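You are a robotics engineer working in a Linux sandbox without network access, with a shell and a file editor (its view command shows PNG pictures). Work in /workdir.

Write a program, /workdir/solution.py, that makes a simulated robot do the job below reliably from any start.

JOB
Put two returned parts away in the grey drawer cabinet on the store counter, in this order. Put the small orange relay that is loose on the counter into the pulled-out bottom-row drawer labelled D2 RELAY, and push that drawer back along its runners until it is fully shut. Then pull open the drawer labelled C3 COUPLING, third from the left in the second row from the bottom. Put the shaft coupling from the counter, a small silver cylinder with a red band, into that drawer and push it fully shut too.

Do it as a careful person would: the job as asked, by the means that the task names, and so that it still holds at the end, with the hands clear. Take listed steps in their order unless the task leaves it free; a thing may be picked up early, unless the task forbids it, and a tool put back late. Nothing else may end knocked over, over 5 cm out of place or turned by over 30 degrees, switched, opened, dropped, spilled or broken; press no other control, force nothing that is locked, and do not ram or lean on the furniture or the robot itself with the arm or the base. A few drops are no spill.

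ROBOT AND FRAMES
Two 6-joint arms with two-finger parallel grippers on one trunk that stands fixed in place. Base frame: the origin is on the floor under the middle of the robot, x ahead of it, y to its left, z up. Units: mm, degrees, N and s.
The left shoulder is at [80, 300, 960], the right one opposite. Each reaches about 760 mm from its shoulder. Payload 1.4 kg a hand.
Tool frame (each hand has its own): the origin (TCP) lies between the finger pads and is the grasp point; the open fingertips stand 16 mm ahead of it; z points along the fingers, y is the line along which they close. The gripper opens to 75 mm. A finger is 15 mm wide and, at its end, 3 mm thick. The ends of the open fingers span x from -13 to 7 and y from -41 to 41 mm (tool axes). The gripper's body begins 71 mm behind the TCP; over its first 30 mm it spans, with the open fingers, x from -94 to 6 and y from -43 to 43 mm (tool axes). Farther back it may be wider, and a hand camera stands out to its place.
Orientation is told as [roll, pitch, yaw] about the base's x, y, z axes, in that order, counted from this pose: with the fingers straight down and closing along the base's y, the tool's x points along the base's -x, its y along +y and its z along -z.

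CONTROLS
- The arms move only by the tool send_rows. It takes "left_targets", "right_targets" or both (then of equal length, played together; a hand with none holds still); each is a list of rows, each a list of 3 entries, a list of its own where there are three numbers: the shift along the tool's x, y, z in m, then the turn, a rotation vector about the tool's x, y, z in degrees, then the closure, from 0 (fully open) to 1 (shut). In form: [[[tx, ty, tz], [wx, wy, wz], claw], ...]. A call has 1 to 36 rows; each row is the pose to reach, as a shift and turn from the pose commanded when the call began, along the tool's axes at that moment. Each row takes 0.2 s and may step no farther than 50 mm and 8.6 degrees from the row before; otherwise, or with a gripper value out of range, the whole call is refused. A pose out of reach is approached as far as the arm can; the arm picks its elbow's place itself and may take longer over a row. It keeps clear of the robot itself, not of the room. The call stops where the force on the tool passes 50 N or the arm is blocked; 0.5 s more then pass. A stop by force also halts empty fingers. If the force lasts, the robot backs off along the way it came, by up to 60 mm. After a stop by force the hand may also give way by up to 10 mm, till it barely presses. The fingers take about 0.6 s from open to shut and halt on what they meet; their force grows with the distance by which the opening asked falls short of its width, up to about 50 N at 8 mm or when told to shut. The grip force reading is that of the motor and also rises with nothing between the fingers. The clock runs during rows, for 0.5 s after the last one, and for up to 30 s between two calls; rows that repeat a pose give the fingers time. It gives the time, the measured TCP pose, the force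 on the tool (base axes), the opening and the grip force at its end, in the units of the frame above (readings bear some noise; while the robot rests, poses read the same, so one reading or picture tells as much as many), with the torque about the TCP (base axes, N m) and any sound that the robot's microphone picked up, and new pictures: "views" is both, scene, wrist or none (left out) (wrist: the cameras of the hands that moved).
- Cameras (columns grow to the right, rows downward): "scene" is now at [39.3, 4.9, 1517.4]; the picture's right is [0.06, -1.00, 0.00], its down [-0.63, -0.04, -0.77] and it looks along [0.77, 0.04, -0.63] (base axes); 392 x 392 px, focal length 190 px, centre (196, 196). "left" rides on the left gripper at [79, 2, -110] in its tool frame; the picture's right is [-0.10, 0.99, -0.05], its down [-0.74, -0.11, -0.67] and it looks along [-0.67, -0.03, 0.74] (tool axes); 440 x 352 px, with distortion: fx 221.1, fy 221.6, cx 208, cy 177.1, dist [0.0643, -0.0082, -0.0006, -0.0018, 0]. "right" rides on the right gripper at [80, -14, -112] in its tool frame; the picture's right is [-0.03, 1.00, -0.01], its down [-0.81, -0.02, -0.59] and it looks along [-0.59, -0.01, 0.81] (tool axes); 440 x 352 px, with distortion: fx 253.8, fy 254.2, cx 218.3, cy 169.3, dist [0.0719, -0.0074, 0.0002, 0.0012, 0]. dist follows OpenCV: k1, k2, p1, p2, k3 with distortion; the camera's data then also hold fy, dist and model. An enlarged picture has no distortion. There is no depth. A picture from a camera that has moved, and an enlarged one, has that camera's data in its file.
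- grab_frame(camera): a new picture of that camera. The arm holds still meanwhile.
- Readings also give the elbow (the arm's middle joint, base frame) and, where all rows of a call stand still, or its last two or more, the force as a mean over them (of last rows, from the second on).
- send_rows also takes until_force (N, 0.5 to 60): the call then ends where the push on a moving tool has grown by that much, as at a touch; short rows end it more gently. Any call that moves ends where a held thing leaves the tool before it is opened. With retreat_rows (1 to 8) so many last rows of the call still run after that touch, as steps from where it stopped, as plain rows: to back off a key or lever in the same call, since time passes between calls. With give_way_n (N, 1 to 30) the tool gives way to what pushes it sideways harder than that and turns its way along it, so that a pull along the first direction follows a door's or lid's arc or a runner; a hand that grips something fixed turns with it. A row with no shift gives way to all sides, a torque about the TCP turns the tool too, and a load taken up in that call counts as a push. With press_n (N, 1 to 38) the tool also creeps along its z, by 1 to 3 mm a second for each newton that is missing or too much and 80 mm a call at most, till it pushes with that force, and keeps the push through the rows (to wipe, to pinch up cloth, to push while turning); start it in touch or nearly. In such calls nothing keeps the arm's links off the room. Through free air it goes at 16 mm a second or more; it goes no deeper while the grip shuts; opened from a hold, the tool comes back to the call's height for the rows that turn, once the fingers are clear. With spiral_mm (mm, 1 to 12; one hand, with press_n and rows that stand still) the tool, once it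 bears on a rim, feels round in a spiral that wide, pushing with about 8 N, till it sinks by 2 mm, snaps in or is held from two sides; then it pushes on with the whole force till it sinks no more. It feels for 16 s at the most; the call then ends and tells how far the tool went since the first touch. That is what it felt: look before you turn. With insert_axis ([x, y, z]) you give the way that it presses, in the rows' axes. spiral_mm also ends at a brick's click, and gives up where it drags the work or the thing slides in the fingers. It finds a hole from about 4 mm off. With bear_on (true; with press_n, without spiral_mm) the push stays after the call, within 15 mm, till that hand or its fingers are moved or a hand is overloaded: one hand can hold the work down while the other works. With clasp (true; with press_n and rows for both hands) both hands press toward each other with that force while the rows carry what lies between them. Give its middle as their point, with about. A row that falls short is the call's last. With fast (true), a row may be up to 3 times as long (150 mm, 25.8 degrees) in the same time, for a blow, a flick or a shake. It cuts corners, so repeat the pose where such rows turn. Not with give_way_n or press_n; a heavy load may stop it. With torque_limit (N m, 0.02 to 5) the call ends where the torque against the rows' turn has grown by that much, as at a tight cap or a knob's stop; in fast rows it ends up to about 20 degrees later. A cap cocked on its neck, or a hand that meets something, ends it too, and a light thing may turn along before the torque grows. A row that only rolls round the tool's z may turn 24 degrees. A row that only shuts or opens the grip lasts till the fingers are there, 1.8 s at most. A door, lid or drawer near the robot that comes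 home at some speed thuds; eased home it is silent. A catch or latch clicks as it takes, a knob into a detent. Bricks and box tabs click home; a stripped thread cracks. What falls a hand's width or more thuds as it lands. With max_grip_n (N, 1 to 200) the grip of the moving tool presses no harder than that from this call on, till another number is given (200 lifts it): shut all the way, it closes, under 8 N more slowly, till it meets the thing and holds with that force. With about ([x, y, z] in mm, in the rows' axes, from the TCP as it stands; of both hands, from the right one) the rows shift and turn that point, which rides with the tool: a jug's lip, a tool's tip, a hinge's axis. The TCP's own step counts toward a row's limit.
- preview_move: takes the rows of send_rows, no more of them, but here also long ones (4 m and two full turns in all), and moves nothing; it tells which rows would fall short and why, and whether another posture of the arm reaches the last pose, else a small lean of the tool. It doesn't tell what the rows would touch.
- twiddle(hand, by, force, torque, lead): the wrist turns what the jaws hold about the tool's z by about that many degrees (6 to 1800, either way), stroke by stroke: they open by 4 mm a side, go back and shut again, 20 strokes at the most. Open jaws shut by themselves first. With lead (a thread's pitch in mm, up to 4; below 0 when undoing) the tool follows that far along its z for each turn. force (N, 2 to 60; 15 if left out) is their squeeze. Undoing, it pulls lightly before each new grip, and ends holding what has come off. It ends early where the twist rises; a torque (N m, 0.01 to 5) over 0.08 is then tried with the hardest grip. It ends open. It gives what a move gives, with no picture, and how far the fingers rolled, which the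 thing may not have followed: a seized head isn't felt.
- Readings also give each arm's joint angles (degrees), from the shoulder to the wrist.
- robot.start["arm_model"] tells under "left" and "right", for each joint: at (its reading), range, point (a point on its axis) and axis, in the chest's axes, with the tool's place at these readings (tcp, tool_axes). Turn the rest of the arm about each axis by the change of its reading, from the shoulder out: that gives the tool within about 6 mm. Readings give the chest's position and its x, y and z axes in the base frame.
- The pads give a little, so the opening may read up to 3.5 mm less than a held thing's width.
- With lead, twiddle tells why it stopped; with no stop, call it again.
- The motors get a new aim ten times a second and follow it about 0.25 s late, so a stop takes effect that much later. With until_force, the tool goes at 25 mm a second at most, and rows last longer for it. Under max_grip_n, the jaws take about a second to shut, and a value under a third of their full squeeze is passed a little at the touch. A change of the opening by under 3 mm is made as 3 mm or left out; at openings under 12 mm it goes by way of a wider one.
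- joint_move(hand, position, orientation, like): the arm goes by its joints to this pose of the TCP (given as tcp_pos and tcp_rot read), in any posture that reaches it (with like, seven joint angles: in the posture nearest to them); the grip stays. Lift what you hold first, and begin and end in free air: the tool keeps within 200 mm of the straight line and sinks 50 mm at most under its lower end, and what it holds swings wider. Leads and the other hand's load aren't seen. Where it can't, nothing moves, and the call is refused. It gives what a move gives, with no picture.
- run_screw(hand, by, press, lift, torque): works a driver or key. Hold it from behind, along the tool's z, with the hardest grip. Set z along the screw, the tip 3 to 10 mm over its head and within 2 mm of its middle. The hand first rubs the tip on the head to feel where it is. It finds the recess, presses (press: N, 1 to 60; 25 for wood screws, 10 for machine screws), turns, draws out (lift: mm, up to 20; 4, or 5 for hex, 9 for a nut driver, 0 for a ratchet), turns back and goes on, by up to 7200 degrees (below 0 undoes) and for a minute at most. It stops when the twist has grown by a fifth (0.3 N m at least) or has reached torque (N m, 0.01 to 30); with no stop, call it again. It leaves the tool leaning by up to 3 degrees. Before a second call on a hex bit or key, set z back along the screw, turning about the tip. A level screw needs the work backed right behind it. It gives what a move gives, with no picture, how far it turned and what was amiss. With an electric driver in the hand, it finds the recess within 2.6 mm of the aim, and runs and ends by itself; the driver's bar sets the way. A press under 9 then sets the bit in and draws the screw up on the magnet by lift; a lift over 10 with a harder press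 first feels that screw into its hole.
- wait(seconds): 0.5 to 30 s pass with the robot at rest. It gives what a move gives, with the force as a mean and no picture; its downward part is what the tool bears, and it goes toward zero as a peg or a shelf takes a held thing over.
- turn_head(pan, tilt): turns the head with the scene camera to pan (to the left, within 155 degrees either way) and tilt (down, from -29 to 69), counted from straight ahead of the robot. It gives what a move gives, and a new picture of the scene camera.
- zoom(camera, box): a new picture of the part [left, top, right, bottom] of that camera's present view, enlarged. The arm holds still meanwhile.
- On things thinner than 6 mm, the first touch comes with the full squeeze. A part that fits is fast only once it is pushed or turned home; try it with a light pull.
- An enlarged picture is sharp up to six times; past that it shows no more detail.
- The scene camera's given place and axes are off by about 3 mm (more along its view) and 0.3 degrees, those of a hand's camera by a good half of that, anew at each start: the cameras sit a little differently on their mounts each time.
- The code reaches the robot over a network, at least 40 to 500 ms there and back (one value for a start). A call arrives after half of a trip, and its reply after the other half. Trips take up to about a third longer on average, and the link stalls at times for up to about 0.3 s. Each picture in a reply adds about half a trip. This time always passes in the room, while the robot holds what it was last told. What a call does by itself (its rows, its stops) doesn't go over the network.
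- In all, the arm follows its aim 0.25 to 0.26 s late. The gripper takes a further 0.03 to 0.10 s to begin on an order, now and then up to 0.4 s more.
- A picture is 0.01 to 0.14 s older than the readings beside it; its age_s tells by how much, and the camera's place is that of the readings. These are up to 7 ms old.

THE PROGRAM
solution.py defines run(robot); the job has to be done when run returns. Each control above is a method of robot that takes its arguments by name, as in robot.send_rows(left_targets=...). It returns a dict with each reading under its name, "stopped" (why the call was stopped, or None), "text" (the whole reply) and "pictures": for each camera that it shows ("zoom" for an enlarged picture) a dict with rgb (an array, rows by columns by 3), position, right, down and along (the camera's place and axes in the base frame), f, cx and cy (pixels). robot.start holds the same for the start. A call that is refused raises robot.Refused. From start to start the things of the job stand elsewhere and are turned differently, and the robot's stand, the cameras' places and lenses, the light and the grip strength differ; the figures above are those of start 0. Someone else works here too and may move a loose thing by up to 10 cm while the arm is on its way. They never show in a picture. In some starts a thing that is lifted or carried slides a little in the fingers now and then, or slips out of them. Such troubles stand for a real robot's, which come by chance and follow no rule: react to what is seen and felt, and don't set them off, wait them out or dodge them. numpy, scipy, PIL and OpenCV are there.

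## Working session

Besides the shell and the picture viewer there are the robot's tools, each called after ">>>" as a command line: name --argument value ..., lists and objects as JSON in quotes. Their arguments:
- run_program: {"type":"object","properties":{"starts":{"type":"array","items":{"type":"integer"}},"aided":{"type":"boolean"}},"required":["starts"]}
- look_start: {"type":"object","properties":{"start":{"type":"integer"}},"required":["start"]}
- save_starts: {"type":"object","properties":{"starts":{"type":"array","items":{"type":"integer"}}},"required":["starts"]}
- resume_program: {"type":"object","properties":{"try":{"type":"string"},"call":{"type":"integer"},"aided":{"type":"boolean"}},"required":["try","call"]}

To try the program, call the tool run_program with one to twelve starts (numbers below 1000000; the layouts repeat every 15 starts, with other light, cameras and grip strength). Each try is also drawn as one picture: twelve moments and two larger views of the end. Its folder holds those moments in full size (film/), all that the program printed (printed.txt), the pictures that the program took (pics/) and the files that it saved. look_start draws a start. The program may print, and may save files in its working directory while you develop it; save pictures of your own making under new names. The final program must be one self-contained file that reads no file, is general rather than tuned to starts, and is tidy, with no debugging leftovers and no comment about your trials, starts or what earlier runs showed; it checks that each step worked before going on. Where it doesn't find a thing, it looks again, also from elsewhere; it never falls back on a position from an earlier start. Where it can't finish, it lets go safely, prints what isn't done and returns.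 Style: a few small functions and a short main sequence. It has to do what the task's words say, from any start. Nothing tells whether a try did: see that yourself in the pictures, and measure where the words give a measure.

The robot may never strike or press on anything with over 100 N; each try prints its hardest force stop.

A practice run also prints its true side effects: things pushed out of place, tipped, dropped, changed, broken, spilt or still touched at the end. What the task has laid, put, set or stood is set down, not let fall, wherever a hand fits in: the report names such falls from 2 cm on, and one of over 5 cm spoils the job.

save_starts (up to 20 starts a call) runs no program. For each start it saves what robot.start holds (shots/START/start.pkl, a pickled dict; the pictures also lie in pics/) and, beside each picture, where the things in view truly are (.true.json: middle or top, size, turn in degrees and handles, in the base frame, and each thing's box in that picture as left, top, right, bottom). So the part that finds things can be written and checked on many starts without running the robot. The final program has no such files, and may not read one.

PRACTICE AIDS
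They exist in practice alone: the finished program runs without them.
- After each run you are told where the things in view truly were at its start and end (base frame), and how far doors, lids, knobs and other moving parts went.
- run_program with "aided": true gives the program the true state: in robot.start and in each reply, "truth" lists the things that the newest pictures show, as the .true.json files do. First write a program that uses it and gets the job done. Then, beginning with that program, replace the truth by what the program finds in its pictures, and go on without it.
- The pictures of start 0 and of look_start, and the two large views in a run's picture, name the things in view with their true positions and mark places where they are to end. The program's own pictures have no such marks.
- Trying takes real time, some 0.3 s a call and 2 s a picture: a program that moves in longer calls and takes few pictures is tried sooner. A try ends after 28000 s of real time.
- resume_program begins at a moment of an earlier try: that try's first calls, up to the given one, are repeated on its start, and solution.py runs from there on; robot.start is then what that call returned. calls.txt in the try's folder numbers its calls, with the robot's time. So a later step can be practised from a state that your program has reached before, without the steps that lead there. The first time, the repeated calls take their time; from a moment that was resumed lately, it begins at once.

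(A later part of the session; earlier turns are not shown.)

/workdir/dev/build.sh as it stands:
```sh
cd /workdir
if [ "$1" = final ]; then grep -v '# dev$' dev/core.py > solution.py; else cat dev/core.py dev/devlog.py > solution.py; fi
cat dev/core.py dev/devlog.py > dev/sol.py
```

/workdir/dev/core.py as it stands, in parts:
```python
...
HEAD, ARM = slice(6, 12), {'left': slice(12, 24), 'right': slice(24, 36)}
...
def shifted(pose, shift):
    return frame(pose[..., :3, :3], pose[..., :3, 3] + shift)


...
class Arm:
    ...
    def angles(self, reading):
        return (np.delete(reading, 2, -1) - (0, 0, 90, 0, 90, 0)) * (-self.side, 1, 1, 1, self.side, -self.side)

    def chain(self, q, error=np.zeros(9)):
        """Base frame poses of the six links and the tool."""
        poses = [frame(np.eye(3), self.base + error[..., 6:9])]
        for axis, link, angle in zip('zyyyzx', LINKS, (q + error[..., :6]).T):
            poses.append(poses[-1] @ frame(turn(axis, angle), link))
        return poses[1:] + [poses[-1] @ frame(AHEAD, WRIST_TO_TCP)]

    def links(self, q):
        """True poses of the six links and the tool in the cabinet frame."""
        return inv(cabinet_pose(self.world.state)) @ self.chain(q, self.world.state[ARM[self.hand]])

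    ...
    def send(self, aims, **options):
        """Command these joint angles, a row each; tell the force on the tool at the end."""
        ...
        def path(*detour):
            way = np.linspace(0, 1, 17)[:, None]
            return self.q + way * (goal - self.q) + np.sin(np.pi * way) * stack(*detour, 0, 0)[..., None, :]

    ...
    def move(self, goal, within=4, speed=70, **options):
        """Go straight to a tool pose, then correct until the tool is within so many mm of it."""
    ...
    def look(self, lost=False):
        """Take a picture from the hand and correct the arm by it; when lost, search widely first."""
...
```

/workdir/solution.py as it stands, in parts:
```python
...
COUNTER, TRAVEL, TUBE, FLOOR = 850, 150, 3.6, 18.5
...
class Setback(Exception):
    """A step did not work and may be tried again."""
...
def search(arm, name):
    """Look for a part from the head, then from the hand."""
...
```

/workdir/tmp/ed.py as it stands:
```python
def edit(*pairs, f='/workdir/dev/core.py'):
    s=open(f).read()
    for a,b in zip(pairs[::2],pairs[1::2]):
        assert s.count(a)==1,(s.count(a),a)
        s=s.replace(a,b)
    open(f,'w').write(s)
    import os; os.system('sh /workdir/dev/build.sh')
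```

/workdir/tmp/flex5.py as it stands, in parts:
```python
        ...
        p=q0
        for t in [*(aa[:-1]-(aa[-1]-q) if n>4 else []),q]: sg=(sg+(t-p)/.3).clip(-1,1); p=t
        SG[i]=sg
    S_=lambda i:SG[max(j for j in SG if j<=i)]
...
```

```bash
cd /workdir && export OMP_NUM_THREADS=1 && sed 's/        SG\[i\]=sg/        SG[i]=np.tanh((aa[-1]-q)\/.1); DD.append((sg[0],(aa[-1]-q)[0],n))/; s/^S=\[\]/S=[];DD=[]/' tmp/flex5.py > tmp/flex6.py && echo "
DD=np.array(DD); print(np.percentile(DD[DD[:,0]>.9,1],[5,25,50,75,95])*10,np.percentile(DD[DD[:,0]<-.9,1],[5,25,50,75,95])*10)" >> tmp/flex6.py && python3 tmp/flex6.py | cut -c1-130 | awk 'NR==1||NR>13{print;next} NR>2{printf "%s/%s ",$4,$6}'
sed 's/for t in \[\*(aa\[:-1\]-(aa\[-1\]-q) if n>4 else \[\]),q\]/for t in [q]/' tmp/flex5.py > tmp/flex7.py; python3 tmp/flex7.py | cut -c1-130 | awk 'NR==1||NR>13{print;next} NR>2{printf "%s/%s ",$4,$6}'
```

```text
[ 0.09  0.06  0.19 -0.17 -0.28  0.24  0.32  3.32  0.56  0.24  0.09 -0.15 -0.01 -0.00 -0.01 -0.05 -0.03  0.36  0.13  0.09]
0.70/0.94 0.66/0.74 0.48/0.82 0.67/1.01 0.68/0.00 0.67/2.45 0.49/1.30 0.48/0.96 0.79/0.89 0.54/0.89 0.67/1.33 [ 0.4  0.3  0.6  2.1  1.5  2.8  1.0  1.1  1.9  0.2  0.1  0.1  1.2  1.3  0.8]
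[-1.3  0.8  1.9  2.9  5.0] [-7.0 -3.0 -1.9 -0.9  1.0]
[ 0.08  0.05  0.24 -0.09  2.50  0.08  0.48  3.54  0.39 -0.15  0.50 -0.15 -0.01 -0.00 -0.01 -0.05 -0.04  0.37  0.12 -0.51]
0.78/1.28 0.54/0.70 0.47/0.62 0.51/1.11 0.61/0.00 0.54/2.37 0.66/1.36 0.71/0.91 0.71/0.83 0.55/0.90 0.55/0.98 [ 0.4  0.3  0.6  2.2  1.5  2.8  0.9  1.1  1.9  0.2  0.1  0.1  1.1  1.4  0.8]
```

```bash
cd /workdir && export OMP_NUM_THREADS=1 && PYTHONPATH=tmp python3 - <<'E'
from ed import edit
edit("np.array([(0.2, 0.15, 0.35, 0.4, 0.3, 0.3), (0, 0.85, 0.2, 0, 0, 0), (0, 0.3, 0.1, 0.1, 0, 0)])\n",
"np.array([(0.35, 0.15, 0.35, 0.4, 0.3, 0.3), (0, 0.85, 0.2, 0, 0, 0), (0, 0.3, 0.1, 0.1, 0, 0)])\nPLAY = np.array([0.15, 0, 0, 0, 0.05, 0.05])  # of the joints that gravity does not hold to one side\n",
"        self.width, self.claw = start[hand + '_grip_width'], 0.0\n","        self.width, self.claw, self.play = start[hand + '_grip_width'], 0.0, 0\n",
"        return self.links(self.q)[-1]\n","        return self.links(self.q + self.play)[-1]\n",
"""        self.q, self.width = self.angles(reply[self.hand + '_joint angles']), reply[self.hand + '_grip_width']
""","""        q, self.width = self.angles(reply[self.hand + '_joint angles']), reply[self.hand + '_grip_width']
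        self.q, self.play = q, (self.play + self.q - q).clip(-PLAY, PLAY)
""",
"""            self.send(np.array([self.aim + (path[-1] - self.q).clip(-0.5, 0.5)]).clip(self.low, self.high))
""","""            self.send((self.aim + (path[-1:] - self.q - self.play).clip(-0.5, 0.5)).clip(self.low, self.high))
""",
"""                if self.held and len(way_back) > 1 and self.look()[1]:
                    self.move(way_back[-1], within=2.5)
""","",
"world, q, errors = self.world, self.q, ARM[self.hand]","world, errors = self.world, ARM[self.hand]",
"""            mount = inv(self.chain(q)[-1]) @ read
            return self.chain(q, state[..., errors])[-1] @ shifted(mount, state[..., errors][..., 9:])
""","""            error, mount = state[..., errors], inv(self.chain(self.q)[-1]) @ read
            return self.chain(self.q + self.play, error)[-1] @ shifted(mount, error[..., 9:])
""",
"@ directions @ (top, one_side / 2, other_side / 2)","@ directions @ (np.clip(top, -8, 4), one_side / 2, other_side / 2)",
"arm.move(shifted(touch, stroke), within=np.inf","arm.move(shifted(touch, stroke - 5 * np.sign(stroke)), within=np.inf",
)
E
echo ok
```

```text
ok
```

>>> run_program --starts '[2,8,9,13,14,11]' --aided true

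```text
start 2: the program ran to its end; ended at 32 s after 22 calls; force stops 0; side effects: none; picture: runs/014_start2/film.png
truly, at the start (base frame, mm): timer relay middle [462.0, -41.0, 820.0], turned -104.0 degrees; electrics cabinet drawer d-two middle [620.0, -30.0, 845.0], slid to 136.6 (shut 0.0, open 137.0); electrics cabinet drawer c-three middle [747.0, -176.0, 953.0], slid to 0.0 (shut 0.0, open 137.0); shaft coupling middle [468.0, -150.0, 820.0], turned 8.0 degrees; issue card middle [437.0, 246.0, 803.0], turned -90.0 degrees; pre-inked stamp middle [484.0, 430.0, 835.0], turned -94.0 degrees; electrics cabinet drawer d-four middle [738.0, -314.0, 845.0], slid to 0.0 (shut 0.0, open 137.0); electrics cabinet drawer c-four middle [738.0, -314.0, 953.0], slid to 0.0 (shut 0.0, open 137.0); electrics cabinet drawer d-three middle [747.0, -176.0, 845.0], slid to 0.0 (shut 0.0, open 137.0); camera cable middle [612.0, -603.0, 807.0]; fittings cabinet drawer d-four middle [775.0, 294.0, 843.0], slid to 0.0 (shut 0.0, open 140.0); fittings cabinet drawer c-four middle [775.0, 294.0, 946.0], slid to 0.0 (shut 0.0, open 140.0); electrics cabinet drawer b-four middle [738.0, -314.0, 1061.0], slid to 0.0 (shut 0.0, open 137.0); fittings cabinet drawer d-three middle [784.0, 433.0, 843.0], slid to 0.0 (shut 0.0, open 140.0); fittings cabinet drawer b-four middle [775.0, 294.0, 1049.0], slid to 0.0 (shut 0.0, open 140.0); electrics cabinet drawer b-three middle [747.0, -176.0, 1061.0], slid to 0.0 (shut 0.0, open 137.0)
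truly, at the end (base frame, mm): timer relay middle [462.0, -41.0, 820.0], turned -104.0 degrees; electrics cabinet drawer d-two middle [620.0, -30.0, 845.0], slid to 136.6 (shut 0.0, open 137.0); electrics cabinet drawer c-three middle [747.0, -176.0, 953.0], slid to 0.0 (shut 0.0, open 137.0); shaft coupling middle [468.0, -150.0, 820.0], turned 8.0 degrees; plug-in relay middle [619.0, -58.0, 839.0], turned -9.0 degrees; plug-in relay middle [624.0, -2.0, 839.0], turned -8.0 degrees; electrics cabinet drawer b-three middle [747.0, -176.0, 1061.0], slid to 0.0 (shut 0.0, open 137.0); pre-inked stamp middle [484.0, 430.0, 835.0], turned -94.0 degrees; electrics cabinet drawer b-two middle [756.0, -39.0, 1061.0], slid to 0.0 (shut 0.0, open 137.0); electrics cabinet drawer c-two middle [756.0, -39.0, 953.0], slid to 0.0 (shut 0.0, open 137.0); electrics cabinet drawer a-three middle [747.0, -176.0, 1169.0], slid to 0.0 (shut 0.0, open 137.0); electrics cabinet drawer a-two middle [756.0, -39.0, 1169.0], slid to 0.0 (shut 0.0, open 137.0); electrics cabinet drawer b-four middle [738.0, -314.0, 1061.0], slid to 0.0 (shut 0.0, open 137.0); electrics cabinet drawer d-three middle [747.0, -176.0, 845.0], slid to 0.0 (shut 0.0, open 137.0); issue card middle [437.0, 246.0, 803.0], turned -90.0 degrees; electrics cabinet drawer c-four middle [738.0, -314.0, 953.0], slid to 0.0 (shut 0.0, open 137.0)
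truly, parts that move: electrics cabinet drawer d-two slides from 0 (shut) to 137 (open) mm: 136.6 at the start, 136.6 to 136.6 on the way, 136.6 at the end; electrics cabinet drawer c-three slides from 0 (shut) to 137 (open) mm: 0 at the start, 0 to 0 on the way, 0 at the end; electrics cabinet drawer d-four slides from 0 (shut) to 137 (open) mm: 0 at the start, 0 to 0 on the way, 0 at the end; electrics cabinet drawer c-four slides from 0 (shut) to 137 (open) mm: 0 at the start, 0 to 0 on the way, 0 at the end; electrics cabinet drawer d-three slides from 0 (shut) to 137 (open) mm: 0 at the start, 0 to 0 on the way, 0 at the end; fittings cabinet drawer d-four slides from 0 (shut) to 140 (open) mm: 0 at the start, 0 to 0 on the way, 0 at the end; fittings cabinet drawer c-four slides from 0 (shut) to 140 (open) mm: 0 at the start, 0 to 0 on the way, 0 at the end; electrics cabinet drawer b-four slides from 0 (shut) to 137 (open) mm: 0 at the start, 0 to 0 on the way, 0 at the end
Traceback (most recent call last):
  File "solution.py", line 961, in run
    _run(Recorder(robot))
    ~~~~^^^^^^^^^^^^^^^^^
  File "solution.py", line 919, in run
    arm = persist(ready_arm, world, drawer)
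  File "solution.py", line 903, in persist
    return action(*arguments)
  File "solution.py", line 731, in ready_arm
    fixes += arm.look(lost=not fixes)[1]
             ~~~~~~~~^^^^^^^^^^^^^^^^
  File "solution.py", line 605, in look
    note('look', lost=lost, hand=self.hand, q=q, picture=picture, prior=world.state, cov=world.cov.copy(), out=list(world.out.values()), depth=world.depth)  # dev
                                              ^
NameError: name 'q' is not defined. Did you mean: 'self.q'?

start 8: the program ran to its end; ended at 30 s after 22 calls; force stops 0; side effects: none; picture: runs/014_start8/film.png
truly, at the start (base frame, mm): timer relay middle [460.0, -109.0, 830.0], turned 122.0 degrees; electrics cabinet drawer d-two middle [608.0, -40.0, 856.0], slid to 141.4 (shut 0.0, open 141.0); electrics cabinet drawer c-three middle [739.0, -188.0, 967.0], slid to 0.0 (shut 0.0, open 141.0); shaft coupling middle [380.0, -183.0, 831.0], turned 4.0 degrees; issue card middle [425.0, 237.0, 812.0], turned -90.0 degrees; pre-inked stamp middle [412.0, 430.0, 846.0], turned -94.0 degrees; electrics cabinet drawer d-four middle [729.0, -325.0, 856.0], slid to 0.0 (shut 0.0, open 141.0); electrics cabinet drawer c-four middle [729.0, -325.0, 967.0], slid to 0.0 (shut 0.0, open 141.0); electrics cabinet drawer d-three middle [739.0, -188.0, 856.0], slid to 0.0 (shut 0.0, open 141.0); plug-in relay middle [612.0, -13.0, 850.0], turned -8.0 degrees; fittings cabinet drawer d-four middle [772.0, 283.0, 854.0], slid to 0.0 (shut 0.0, open 144.0); fittings cabinet drawer c-four middle [772.0, 283.0, 959.0], slid to 0.0 (shut 0.0, open 144.0); electrics cabinet drawer b-four middle [729.0, -325.0, 1079.0], slid to 0.0 (shut 0.0, open 141.0);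 fittings cabinet drawer d-three middle [783.0, 426.0, 854.0], slid to 0.0 (shut 0.0, open 144.0); electrics cabinet drawer b-three middle [739.0, -188.0, 1079.0], slid to 0.0 (shut 0.0, open 141.0); fittings cabinet drawer c-three middle [783.0, 426.0, 959.0], slid to 0.0 (shut 0.0, open 144.0)
truly, at the end (base frame, mm): timer relay middle [460.0, -109.0, 830.0], turned 122.0 degrees; electrics cabinet drawer d-two middle [608.0, -40.0, 856.0], slid to 141.4 (shut 0.0, open 141.0); electrics cabinet drawer c-three middle [739.0, -188.0, 967.0], slid to 0.0 (shut 0.0, open 141.0); plug-in relay middle [607.0, -68.0, 850.0], turned -10.0 degrees; pre-inked stamp middle [412.0, 430.0, 846.0], turned -94.0 degrees; plug-in relay middle [612.0, -13.0, 850.0], turned -8.0 degrees; electrics cabinet drawer b-three middle [739.0, -188.0, 1079.0], slid to 0.0 (shut 0.0, open 141.0); electrics cabinet drawer b-two middle [749.0, -51.0, 1079.0], slid to 0.0 (shut 0.0, open 141.0); electrics cabinet drawer c-two middle [749.0, -51.0, 967.0], slid to 0.0 (shut 0.0, open 141.0); electrics cabinet drawer a-three middle [739.0, -188.0, 1190.0], slid to 0.0 (shut 0.0, open 141.0); electrics cabinet drawer a-two middle [749.0, -51.0, 1190.0], slid to 0.0 (shut 0.0, open 141.0); electrics cabinet drawer b-four middle [729.0, -325.0, 1079.0], slid to 0.0 (shut 0.0, open 141.0); issue card middle [425.0, 237.0, 812.0], turned -90.0 degrees; electrics cabinet drawer c-four middle [729.0, -325.0, 967.0], slid to 0.0 (shut 0.0, open 141.0); electrics cabinet drawer d-three middle [739.0, -188.0, 856.0], slid to 0.0 (shut 0.0, open 141.0); electrics cabinet drawer b-one middle [760.0, 86.0, 1079.0], slid to 0.0 (shut 0.0, open 141.0)
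truly, parts that move: electrics cabinet drawer d-two slides from 0 (shut) to 141 (open) mm: 141.4 at the start, 141.4 to 141.4 on the way, 141.4 at the end; electrics cabinet drawer c-three slides from 0 (shut) to 141 (open) mm: 0 at the start, 0 to 0 on the way, 0 at the end; electrics cabinet drawer d-four slides from 0 (shut) to 141 (open) mm: 0 at the start, 0 to 0 on the way, 0 at the end; electrics cabinet drawer c-four slides from 0 (shut) to 141 (open) mm: 0 at the start, 0 to 0 on the way, 0 at the end; electrics cabinet drawer d-three slides from 0 (shut) to 141 (open) mm: 0 at the start, 0 to 0 on the way, 0 at the end; fittings cabinet drawer d-four slides from 0 (shut) to 144 (open) mm: 0 at the start, 0 to 0 on the way, 0 at the end; fittings cabinet drawer c-four slides from 0 (shut) to 144 (open) mm: 0 at the start, 0 to 0 on the way, 0 at the end; electrics cabinet drawer b-four slides from 0 (shut) to 141 (open) mm: 0 at the start, 0 to 0 on the way, 0 at the end
Traceback (most recent call last):
  File "solution.py", line 961, in run
    _run(Recorder(robot))
    ~~~~^^^^^^^^^^^^^^^^^
  File "solution.py", line 919, in run
    arm = persist(ready_arm, world, drawer)
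  File "solution.py", line 903, in persist
    return action(*arguments)
  File "solution.py", line 731, in ready_arm
    fixes += arm.look(lost=not fixes)[1]
             ~~~~~~~~^^^^^^^^^^^^^^^^
  File "solution.py", line 605, in look
    note('look', lost=lost, hand=self.hand, q=q, picture=picture, prior=world.state, cov=world.cov.copy(), out=list(world.out.values()), depth=world.depth)  # dev
                                              ^
NameError: name 'q' is not defined. Did you mean: 'self.q'?

start 9: the program ran to its end; ended at 25 s after 22 calls; force stops 0; side effects: none; picture: runs/014_start9/film.png
truly, at the start (base frame, mm): timer relay middle [290.0, -159.0, 820.0], turned 72.0 degrees; electrics cabinet drawer d-two middle [579.0, -75.0, 842.0], slid to 129.5 (shut 0.0, open 138.0); electrics cabinet drawer c-three middle [699.0, -225.0, 941.0], slid to 0.0 (shut 0.0, open 138.0); shaft coupling middle [349.0, -184.0, 819.0], turned -13.0 degrees; pre-inked stamp middle [365.0, 399.0, 836.0], turned -94.0 degrees; issue card middle [385.0, 208.0, 803.0], turned -90.0 degrees; electrics cabinet drawer d-four middle [689.0, -366.0, 842.0], slid to 0.0 (shut 0.0, open 138.0); electrics cabinet drawer c-four middle [689.0, -366.0, 941.0], slid to 0.0 (shut 0.0, open 138.0); electrics cabinet drawer d-three middle [699.0, -225.0, 842.0], slid to 0.0 (shut 0.0, open 138.0); fittings cabinet drawer d-four middle [728.0, 255.0, 844.0], slid to 0.0 (shut 0.0, open 142.0); electrics cabinet drawer b-four middle [689.0, -366.0, 1040.0], slid to 0.0 (shut 0.0, open 138.0); fittings cabinet drawer c-four middle [728.0, 255.0, 948.0], slid to 0.0 (shut 0.0, open 142.0); electrics cabinet drawer b-three middle [699.0, -225.0, 1040.0],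 slid to 0.0 (shut 0.0, open 138.0); fittings cabinet drawer d-three middle [738.0, 397.0, 844.0], slid to 0.0 (shut 0.0, open 142.0); fittings cabinet drawer c-three middle [738.0, 397.0, 948.0], slid to 0.0 (shut 0.0, open 142.0); fittings cabinet drawer b-four middle [728.0, 255.0, 1052.0], slid to 0.0 (shut 0.0, open 142.0)
truly, at the end (base frame, mm): timer relay middle [290.0, -159.0, 820.0], turned 72.0 degrees; electrics cabinet drawer d-two middle [579.0, -75.0, 842.0], slid to 129.5 (shut 0.0, open 138.0); electrics cabinet drawer c-three middle [699.0, -225.0, 941.0], slid to 0.0 (shut 0.0, open 138.0); shaft coupling middle [349.0, -184.0, 819.0], turned -13.0 degrees; pre-inked stamp middle [365.0, 399.0, 836.0], turned -94.0 degrees; plug-in relay middle [578.0, -104.0, 838.0], turned -9.0 degrees; plug-in relay middle [583.0, -46.0, 838.0], turned -8.0 degrees; electrics cabinet drawer b-three middle [699.0, -225.0, 1040.0], slid to 0.0 (shut 0.0, open 138.0); electrics cabinet drawer b-two middle [709.0, -84.0, 1040.0], slid to 0.0 (shut 0.0, open 138.0); electrics cabinet drawer a-three middle [699.0, -225.0, 1139.0], slid to 0.0 (shut 0.0, open 138.0); electrics cabinet drawer a-two middle [709.0, -84.0, 1139.0], slid to 0.0 (shut 0.0, open 138.0); electrics cabinet drawer c-two middle [709.0, -84.0, 941.0], slid to 0.0 (shut 0.0, open 138.0); electrics cabinet drawer b-four middle [689.0, -366.0, 1040.0], slid to 0.0 (shut 0.0, open 138.0); issue card middle [385.0, 208.0, 803.0], turned -90.0 degrees; electrics cabinet drawer d-three middle [699.0, -225.0, 842.0], slid to 0.0 (shut 0.0, open 138.0); electrics cabinet drawer a-four middle [689.0, -366.0, 1139.0], slid to 0.0 (shut 0.0, open 138.0)
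truly, parts that move: electrics cabinet drawer d-two slides from 0 (shut) to 138 (open) mm: 129.5 at the start, 129.5 to 129.5 on the way, 129.5 at the end; electrics cabinet drawer c-three slides from 0 (shut) to 138 (open) mm: 0 at the start, 0 to 0 on the way, 0 at the end; electrics cabinet drawer d-four slides from 0 (shut) to 138 (open) mm: 0 at the start, 0 to 0 on the way, 0 at the end; electrics cabinet drawer c-four slides from 0 (shut) to 138 (open) mm: 0 at the start, 0 to 0 on the way, 0 at the end; electrics cabinet drawer d-three slides from 0 (shut) to 138 (open) mm: 0 at the start, 0 to 0 on the way, 0 at the end; fittings cabinet drawer d-four slides from 0 (shut) to 142 (open) mm: 0 at the start, 0 to 0 on the way, 0 at the end; electrics cabinet drawer b-four slides from 0 (shut) to 138 (open) mm: 0 at the start, 0 to 0 on the way, 0 at the end; fittings cabinet drawer c-four slides from 0 (shut) to 142 (open) mm: 0 at the start, 0 to 0 on the way, 0 at the end
Traceback (most recent call last):
  File "solution.py", line 961, in run
    _run(Recorder(robot))
    ~~~~^^^^^^^^^^^^^^^^^
  File "solution.py", line 919, in run
    arm = persist(ready_arm, world, drawer)
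  File "solution.py", line 903, in persist
    return action(*arguments)
  File "solution.py", line 731, in ready_arm
    fixes += arm.look(lost=not fixes)[1]
             ~~~~~~~~^^^^^^^^^^^^^^^^
  File "solution.py", line 605, in look
    note('look', lost=lost, hand=self.hand, q=q, picture=picture, prior=world.state, cov=world.cov.copy(), out=list(world.out.values()), depth=world.depth)  # dev
                                              ^
NameError: name 'q' is not defined. Did you mean: 'self.q'?

start 13: the program ran to its end; ended at 27 s after 22 calls; force stops 0; side effects: none; picture: runs/014_start13/film.png
truly, at the start (base frame, mm): timer relay middle [400.0, -30.0, 831.0], turned -76.0 degrees; electrics cabinet drawer d-two middle [652.0, -21.0, 854.0], slid to 139.1 (shut 0.0, open 151.0); electrics cabinet drawer c-three middle [779.0, -170.0, 957.0], slid to 0.0 (shut 0.0, open 151.0); shaft coupling middle [435.0, -155.0, 830.0], turned 7.0 degrees; issue card middle [477.0, 260.0, 813.0], turned -91.0 degrees; pre-inked stamp middle [459.0, 454.0, 847.0], turned -95.0 degrees; plug-in relay middle [650.0, -49.0, 849.0], turned -10.0 degrees; electrics cabinet drawer d-four middle [768.0, -309.0, 854.0], slid to 0.0 (shut 0.0, open 151.0); electrics cabinet drawer c-four middle [768.0, -309.0, 957.0], slid to -0.0 (shut 0.0, open 151.0); plug-in relay middle [656.0, 7.0, 849.0], turned -9.0 degrees; electrics cabinet drawer d-three middle [779.0, -170.0, 854.0], slid to 0.0 (shut 0.0, open 151.0); electrics cabinet drawer b-four middle [768.0, -309.0, 1060.0], slid to 0.0 (shut 0.0, open 151.0); fittings cabinet drawer d-four middle [825.0, 304.0, 855.0], slid to 0.0 (shut 0.0, open 144.0); camera cable middle [631.0, -659.0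, 818.0]; fittings cabinet drawer c-four middle [825.0, 304.0, 960.0], slid to 0.0 (shut 0.0, open 144.0); electrics cabinet drawer b-three middle [779.0, -170.0, 1060.0], slid to 0.0 (shut 0.0, open 151.0)
truly, at the end (base frame, mm): timer relay middle [400.0, -30.0, 831.0], turned -76.0 degrees; electrics cabinet drawer d-two middle [652.0, -21.0, 854.0], slid to 139.1 (shut 0.0, open 151.0); electrics cabinet drawer c-three middle [779.0, -170.0, 957.0], slid to 0.0 (shut 0.0, open 151.0); shaft coupling middle [435.0, -155.0, 830.0], turned 7.0 degrees; plug-in relay middle [650.0, -49.0, 849.0], turned -10.0 degrees; plug-in relay middle [656.0, 7.0, 849.0], turned -9.0 degrees; pre-inked stamp middle [459.0, 454.0, 847.0], turned -95.0 degrees; electrics cabinet drawer b-three middle [779.0, -170.0, 1060.0], slid to 0.0 (shut 0.0, open 151.0); electrics cabinet drawer b-two middle [790.0, -32.0, 1060.0], slid to 0.0 (shut 0.0, open 151.0); electrics cabinet drawer a-three middle [779.0, -170.0, 1163.0], slid to 0.0 (shut 0.0, open 151.0); electrics cabinet drawer c-two middle [790.0, -32.0, 957.0], slid to 0.0 (shut 0.0, open 151.0); electrics cabinet drawer a-two middle [790.0, -32.0, 1163.0], slid to 0.0 (shut 0.0, open 151.0); issue card middle [477.0, 260.0, 813.0], turned -91.0 degrees; electrics cabinet drawer b-four middle [768.0, -309.0, 1060.0], slid to 0.0 (shut 0.0, open 151.0); electrics cabinet drawer d-three middle [779.0, -170.0, 854.0], slid to 0.0 (shut 0.0, open 151.0); electrics cabinet drawer c-four middle [768.0, -309.0, 957.0], slid to -0.0 (shut 0.0, open 151.0)
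truly, parts that move: electrics cabinet drawer d-two slides from 0 (shut) to 151 (open) mm: 139.1 at the start, 139.1 to 139.1 on the way, 139.1 at the end; electrics cabinet drawer c-three slides from 0 (shut) to 151 (open) mm: 0 at the start, 0 to 0 on the way, 0 at the end; electrics cabinet drawer d-four slides from 0 (shut) to 151 (open) mm: 0 at the start, 0 to 0 on the way, 0 at the end; electrics cabinet drawer c-four slides from 0 (shut) to 151 (open) mm: -0 at the start, -0 to -0 on the way, -0 at the end; electrics cabinet drawer d-three slides from 0 (shut) to 151 (open) mm: 0 at the start, 0 to 0 on the way, 0 at the end; electrics cabinet drawer b-four slides from 0 (shut) to 151 (open) mm: 0 at the start, 0 to 0 on the way, 0 at the end; fittings cabinet drawer d-four slides from 0 (shut) to 144 (open) mm: 0 at the start, 0 to 0 on the way, 0 at the end; fittings cabinet drawer c-four slides from 0 (shut) to 144 (open) mm: 0 at the start, 0 to 0 on the way, 0 at the end
Traceback (most recent call last):
  File "solution.py", line 961, in run
    _run(Recorder(robot))
    ~~~~^^^^^^^^^^^^^^^^^
  File "solution.py", line 919, in run
    arm = persist(ready_arm, world, drawer)
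  File "solution.py", line 903, in persist
    return action(*arguments)
  File "solution.py", line 731, in ready_arm
    fixes += arm.look(lost=not fixes)[1]
             ~~~~~~~~^^^^^^^^^^^^^^^^
  File "solution.py", line 605, in look
    note('look', lost=lost, hand=self.hand, q=q, picture=picture, prior=world.state, cov=world.cov.copy(), out=list(world.out.values()), depth=world.depth)  # dev
                                              ^
NameError: name 'q' is not defined. Did you mean: 'self.q'?

start 14: the program ran to its end; ended at 32 s after 23 calls; force stops 0; side effects: none; picture: runs/014_start14/film.png
truly, at the start (base frame, mm): timer relay middle [360.0, -116.0, 817.0], turned -36.0 degrees; electrics cabinet drawer d-two middle [585.0, -25.0, 843.0], slid to 129.9 (shut 0.0, open 140.0); electrics cabinet drawer c-three middle [713.0, -165.0, 952.0], slid to 0.0 (shut 0.0, open 140.0); shaft coupling middle [311.0, -152.0, 815.0], turned 16.0 degrees; issue card middle [381.0, 241.0, 800.0], turned -87.0 degrees; pre-inked stamp middle [309.0, 430.0, 832.0], turned -91.0 degrees; electrics cabinet drawer d-four middle [710.0, -303.0, 843.0], slid to 0.0 (shut 0.0, open 140.0); plug-in relay middle [585.0, -53.0, 836.0], turned -6.0 degrees; electrics cabinet drawer c-four middle [710.0, -303.0, 952.0], slid to 0.0 (shut 0.0, open 140.0); fittings cabinet drawer d-four middle [719.0, 306.0, 840.0], slid to 0.0 (shut 0.0, open 141.0); fittings cabinet drawer c-four middle [719.0, 306.0, 944.0], slid to 0.0 (shut 0.0, open 141.0); electrics cabinet drawer d-three middle [713.0, -165.0, 843.0], slid to 0.0 (shut 0.0, open 140.0); plug-in relay middle [587.0, 3.0, 836.0], turned -5.0 degrees; camera cable middle [623.0, -569.0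, 804.0]; electrics cabinet drawer b-four middle [710.0, -303.0, 1061.0], slid to 0.0 (shut 0.0, open 140.0); fittings cabinet drawer b-four middle [719.0, 306.0, 1048.0], slid to 0.0 (shut 0.0, open 141.0)
truly, at the end (base frame, mm): timer relay middle [360.0, -116.0, 817.0], turned -36.0 degrees; electrics cabinet drawer d-two middle [585.0, -25.0, 843.0], slid to 129.9 (shut 0.0, open 140.0); electrics cabinet drawer c-three middle [713.0, -165.0, 952.0], slid to 0.0 (shut 0.0, open 140.0); shaft coupling middle [311.0, -152.0, 815.0], turned 16.0 degrees; plug-in relay middle [585.0, -53.0, 836.0], turned -6.0 degrees; pre-inked stamp middle [309.0, 430.0, 832.0], turned -91.0 degrees; plug-in relay middle [587.0, 3.0, 836.0], turned -5.0 degrees; electrics cabinet drawer b-three middle [713.0, -165.0, 1061.0], slid to 0.0 (shut 0.0, open 140.0); electrics cabinet drawer b-two middle [715.0, -27.0, 1061.0], slid to 0.0 (shut 0.0, open 140.0); electrics cabinet drawer c-two middle [715.0, -27.0, 952.0], slid to 0.0 (shut 0.0, open 140.0); electrics cabinet drawer a-three middle [713.0, -165.0, 1169.0], slid to 0.0 (shut 0.0, open 140.0); electrics cabinet drawer a-two middle [715.0, -27.0, 1169.0], slid to 0.0 (shut 0.0, open 140.0); issue card middle [381.0, 241.0, 800.0], turned -87.0 degrees; electrics cabinet drawer b-four middle [710.0, -303.0, 1061.0], slid to 0.0 (shut 0.0, open 140.0); electrics cabinet drawer d-three middle [713.0, -165.0, 843.0], slid to 0.0 (shut 0.0, open 140.0); electrics cabinet drawer c-four middle [710.0, -303.0, 952.0], slid to 0.0 (shut 0.0, open 140.0)
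truly, parts that move: electrics cabinet drawer d-two slides from 0 (shut) to 140 (open) mm: 129.9 at the start, 129.9 to 129.9 on the way, 129.9 at the end; electrics cabinet drawer c-three slides from 0 (shut) to 140 (open) mm: 0 at the start, 0 to 0 on the way, 0 at the end; electrics cabinet drawer d-four slides from 0 (shut) to 140 (open) mm: 0 at the start, 0 to 0 on the way, 0 at the end; electrics cabinet drawer c-four slides from 0 (shut) to 140 (open) mm: 0 at the start, 0 to 0 on the way, 0 at the end; fittings cabinet drawer d-four slides from 0 (shut) to 141 (open) mm: 0 at the start, 0 to 0 on the way, 0 at the end; fittings cabinet drawer c-four slides from 0 (shut) to 141 (open) mm: 0 at the start, 0 to 0 on the way, 0 at the end; electrics cabinet drawer d-three slides from 0 (shut) to 140 (open) mm: 0 at the start, 0 to 0 on the way, 0 at the end; electrics cabinet drawer b-four slides from 0 (shut) to 140 (open) mm: 0 at the start, 0 to 0 on the way, 0 at the end
Traceback (most recent call last):
  File "solution.py", line 961, in run
    _run(Recorder(robot))
    ~~~~^^^^^^^^^^^^^^^^^
  File "solution.py", line 919, in run
    arm = persist(ready_arm, world, drawer)
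  File "solution.py", line 903, in persist
    return action(*arguments)
  File "solution.py", line 731, in ready_arm
    fixes += arm.look(lost=not fixes)[1]
             ~~~~~~~~^^^^^^^^^^^^^^^^
  File "solution.py", line 605, in look
    note('look', lost=lost, hand=self.hand, q=q, picture=picture, prior=world.state, cov=world.cov.copy(), out=list(world.out.values()), depth=world.depth)  # dev
                                              ^
NameError: name 'q' is not defined. Did you mean: 'self.q'?

start 11: the program ran to its end; ended at 31 s after 22 calls; force stops 0; side effects: none; picture: runs/014_start11/film.png
truly, at the start (base frame, mm): timer relay middle [466.0, 99.0, 915.0], turned 14.0 degrees; electrics cabinet drawer d-two middle [684.0, 166.0, 942.0], slid to 144.6 (shut 0.0, open 148.0); electrics cabinet drawer c-three middle [845.0, 36.0, 1060.0], slid to 0.0 (shut 0.0, open 148.0); shaft coupling middle [565.0, -7.0, 913.0], turned -13.0 degrees; issue card middle [409.0, 420.0, 896.0], turned -79.0 degrees; pre-inked stamp middle [477.0, 641.0, 932.0], turned -83.0 degrees
truly, at the end (base frame, mm): timer relay middle [466.0, 99.0, 915.0], turned 14.0 degrees; electrics cabinet drawer d-two middle [684.0, 166.0, 942.0], slid to 144.6 (shut 0.0, open 148.0); electrics cabinet drawer c-three middle [845.0, 36.0, 1060.0], slid to 0.0 (shut 0.0, open 148.0); shaft coupling middle [565.0, -7.0, 913.0], turned -13.0 degrees; plug-in relay middle [683.0, 196.0, 936.0], turned 3.0 degrees; issue card middle [409.0, 420.0, 896.0], turned -79.0 degrees; plug-in relay middle [689.0, 136.0, 936.0], turned 1.0 degrees; electrics cabinet drawer b-one middle [811.0, 330.0, 1178.0], slid to 0.0 (shut 0.0, open 148.0); electrics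 cabinet drawer b-two middle [828.0, 183.0, 1178.0], slid to 0.0 (shut 0.0, open 148.0); electrics cabinet drawer c-one middle [811.0, 330.0, 1060.0], slid to 0.0 (shut 0.0, open 148.0); electrics cabinet drawer c-two middle [828.0, 183.0, 1060.0], slid to 0.0 (shut 0.0, open 148.0); electrics cabinet drawer a-one middle [811.0, 330.0, 1296.0], slid to -0.0 (shut 0.0, open 148.0); electrics cabinet drawer a-two middle [828.0, 183.0, 1296.0], slid to 0.0 (shut 0.0, open 148.0); cartridge fuse middle [816.0, 300.0, 942.0], turned 10.0 degrees; electrics cabinet drawer d-one middle [811.0, 330.0, 942.0], slid to 0.0 (shut 0.0, open 148.0); cartridge fuse middle [809.0, 360.0, 942.0], turned 2.0 degrees
truly, parts that move: electrics cabinet drawer d-two slides from 0 (shut) to 148 (open) mm: 144.6 at the start, 144.6 to 144.6 on the way, 144.6 at the end; electrics cabinet drawer c-three slides from 0 (shut) to 148 (open) mm: 0 at the start, 0 to 0 on the way, 0 at the end; electrics cabinet drawer b-one slides from 0 (shut) to 148 (open) mm: 0 at the start, 0 to 0 on the way, 0 at the end; electrics cabinet drawer b-two slides from 0 (shut) to 148 (open) mm: 0 at the start, 0 to 0 on the way, 0 at the end; electrics cabinet drawer c-one slides from 0 (shut) to 148 (open) mm: 0 at the start, 0 to 0 on the way, 0 at the end; electrics cabinet drawer c-two slides from 0 (shut) to 148 (open) mm: 0 at the start, 0 to 0 on the way, 0 at the end; electrics cabinet drawer a-one slides from 0 (shut) to 148 (open) mm: -0 at the start, -0 to -0 on the way, -0 at the end; electrics cabinet drawer a-two slides from 0 (shut) to 148 (open) mm: 0 at the start, 0 to 0 on the way, 0 at the end
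Traceback (most recent call last):
  File "solution.py", line 961, in run
    _run(Recorder(robot))
    ~~~~^^^^^^^^^^^^^^^^^
  File "solution.py", line 919, in run
    arm = persist(ready_arm, world, drawer)
  File "solution.py", line 903, in persist
    return action(*arguments)
  File "solution.py", line 731, in ready_arm
    fixes += arm.look(lost=not fixes)[1]
             ~~~~~~~~^^^^^^^^^^^^^^^^
  File "solution.py", line 605, in look
    note('look', lost=lost, hand=self.hand, q=q, picture=picture, prior=world.state, cov=world.cov.copy(), out=list(world.out.values()), depth=world.depth)  # dev
                                              ^
NameError: name 'q' is not defined. Did you mean: 'self.q'?
```

```bash
cd /workdir && cat > dev/lint.py <<'E'
import symtable,builtins,sys,ast,re
f=sys.argv[1]; src=open(f).read(); top=symtable.symtable(src,f,'exec')
defined={s.get_name() for s in top.get_symbols() if s.is_assigned() or s.is_imported() or s.is_namespace()}; used=set()
def walk(t):
    free=set()
    for c in t.get_children(): free|=walk(c)
    for s in t.get_symbols():
        n=s.get_name()
        if s.is_global() and s.is_referenced():
            used.add(n)
            if n not in defined and not hasattr(builtins,n): print('UNDEFINED',n,'in',t.get_name())
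        if t.get_type()=='function' and s.is_local() and not s.is_referenced() and n not in free and n[0] not in '_.': print('unused local',n,'in',t.get_name())
        if s.is_free(): free.add(n)
    return free
walk(top)
for n in defined-used-{'run'}: print('unused global',n)
for c in ast.walk(ast.parse(src)):
    if isinstance(c,ast.ClassDef):
        for m in c.body:
            if isinstance(m,ast.FunctionDef) and m.name[0]!='_' and not re.search(r'\.'+m.name+r'\b',src): print('unused method',m.name)
if len(sys.argv)>2:
    for i,l in enumerate(src.split('\n'),1):
        if len(l)>120: print('long',i,len(l))
E
echo 'python3 dev/lint.py solution.py $1' >> dev/build.sh
PYTHONPATH=tmp python3 - <<'E'
from ed import edit
edit("hand=self.hand, q=q, picture","hand=self.hand, q=self.q, picture",
"""            raise Setback(f'{drawer.name} did not come out far enough')
""","""            raise Setback(f'{drawer.name} did not come out far enough')
        arm.world.depth = max(full, arm.world.out[drawer]) / TRAVEL
""")
E
```

```text
unused local along in grey
unused local loose in gaps
unused local lefts in picture
unused local y in picture
unused local view in look_for
unused local part in look_for
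unused local links in spheres
unused global row
```

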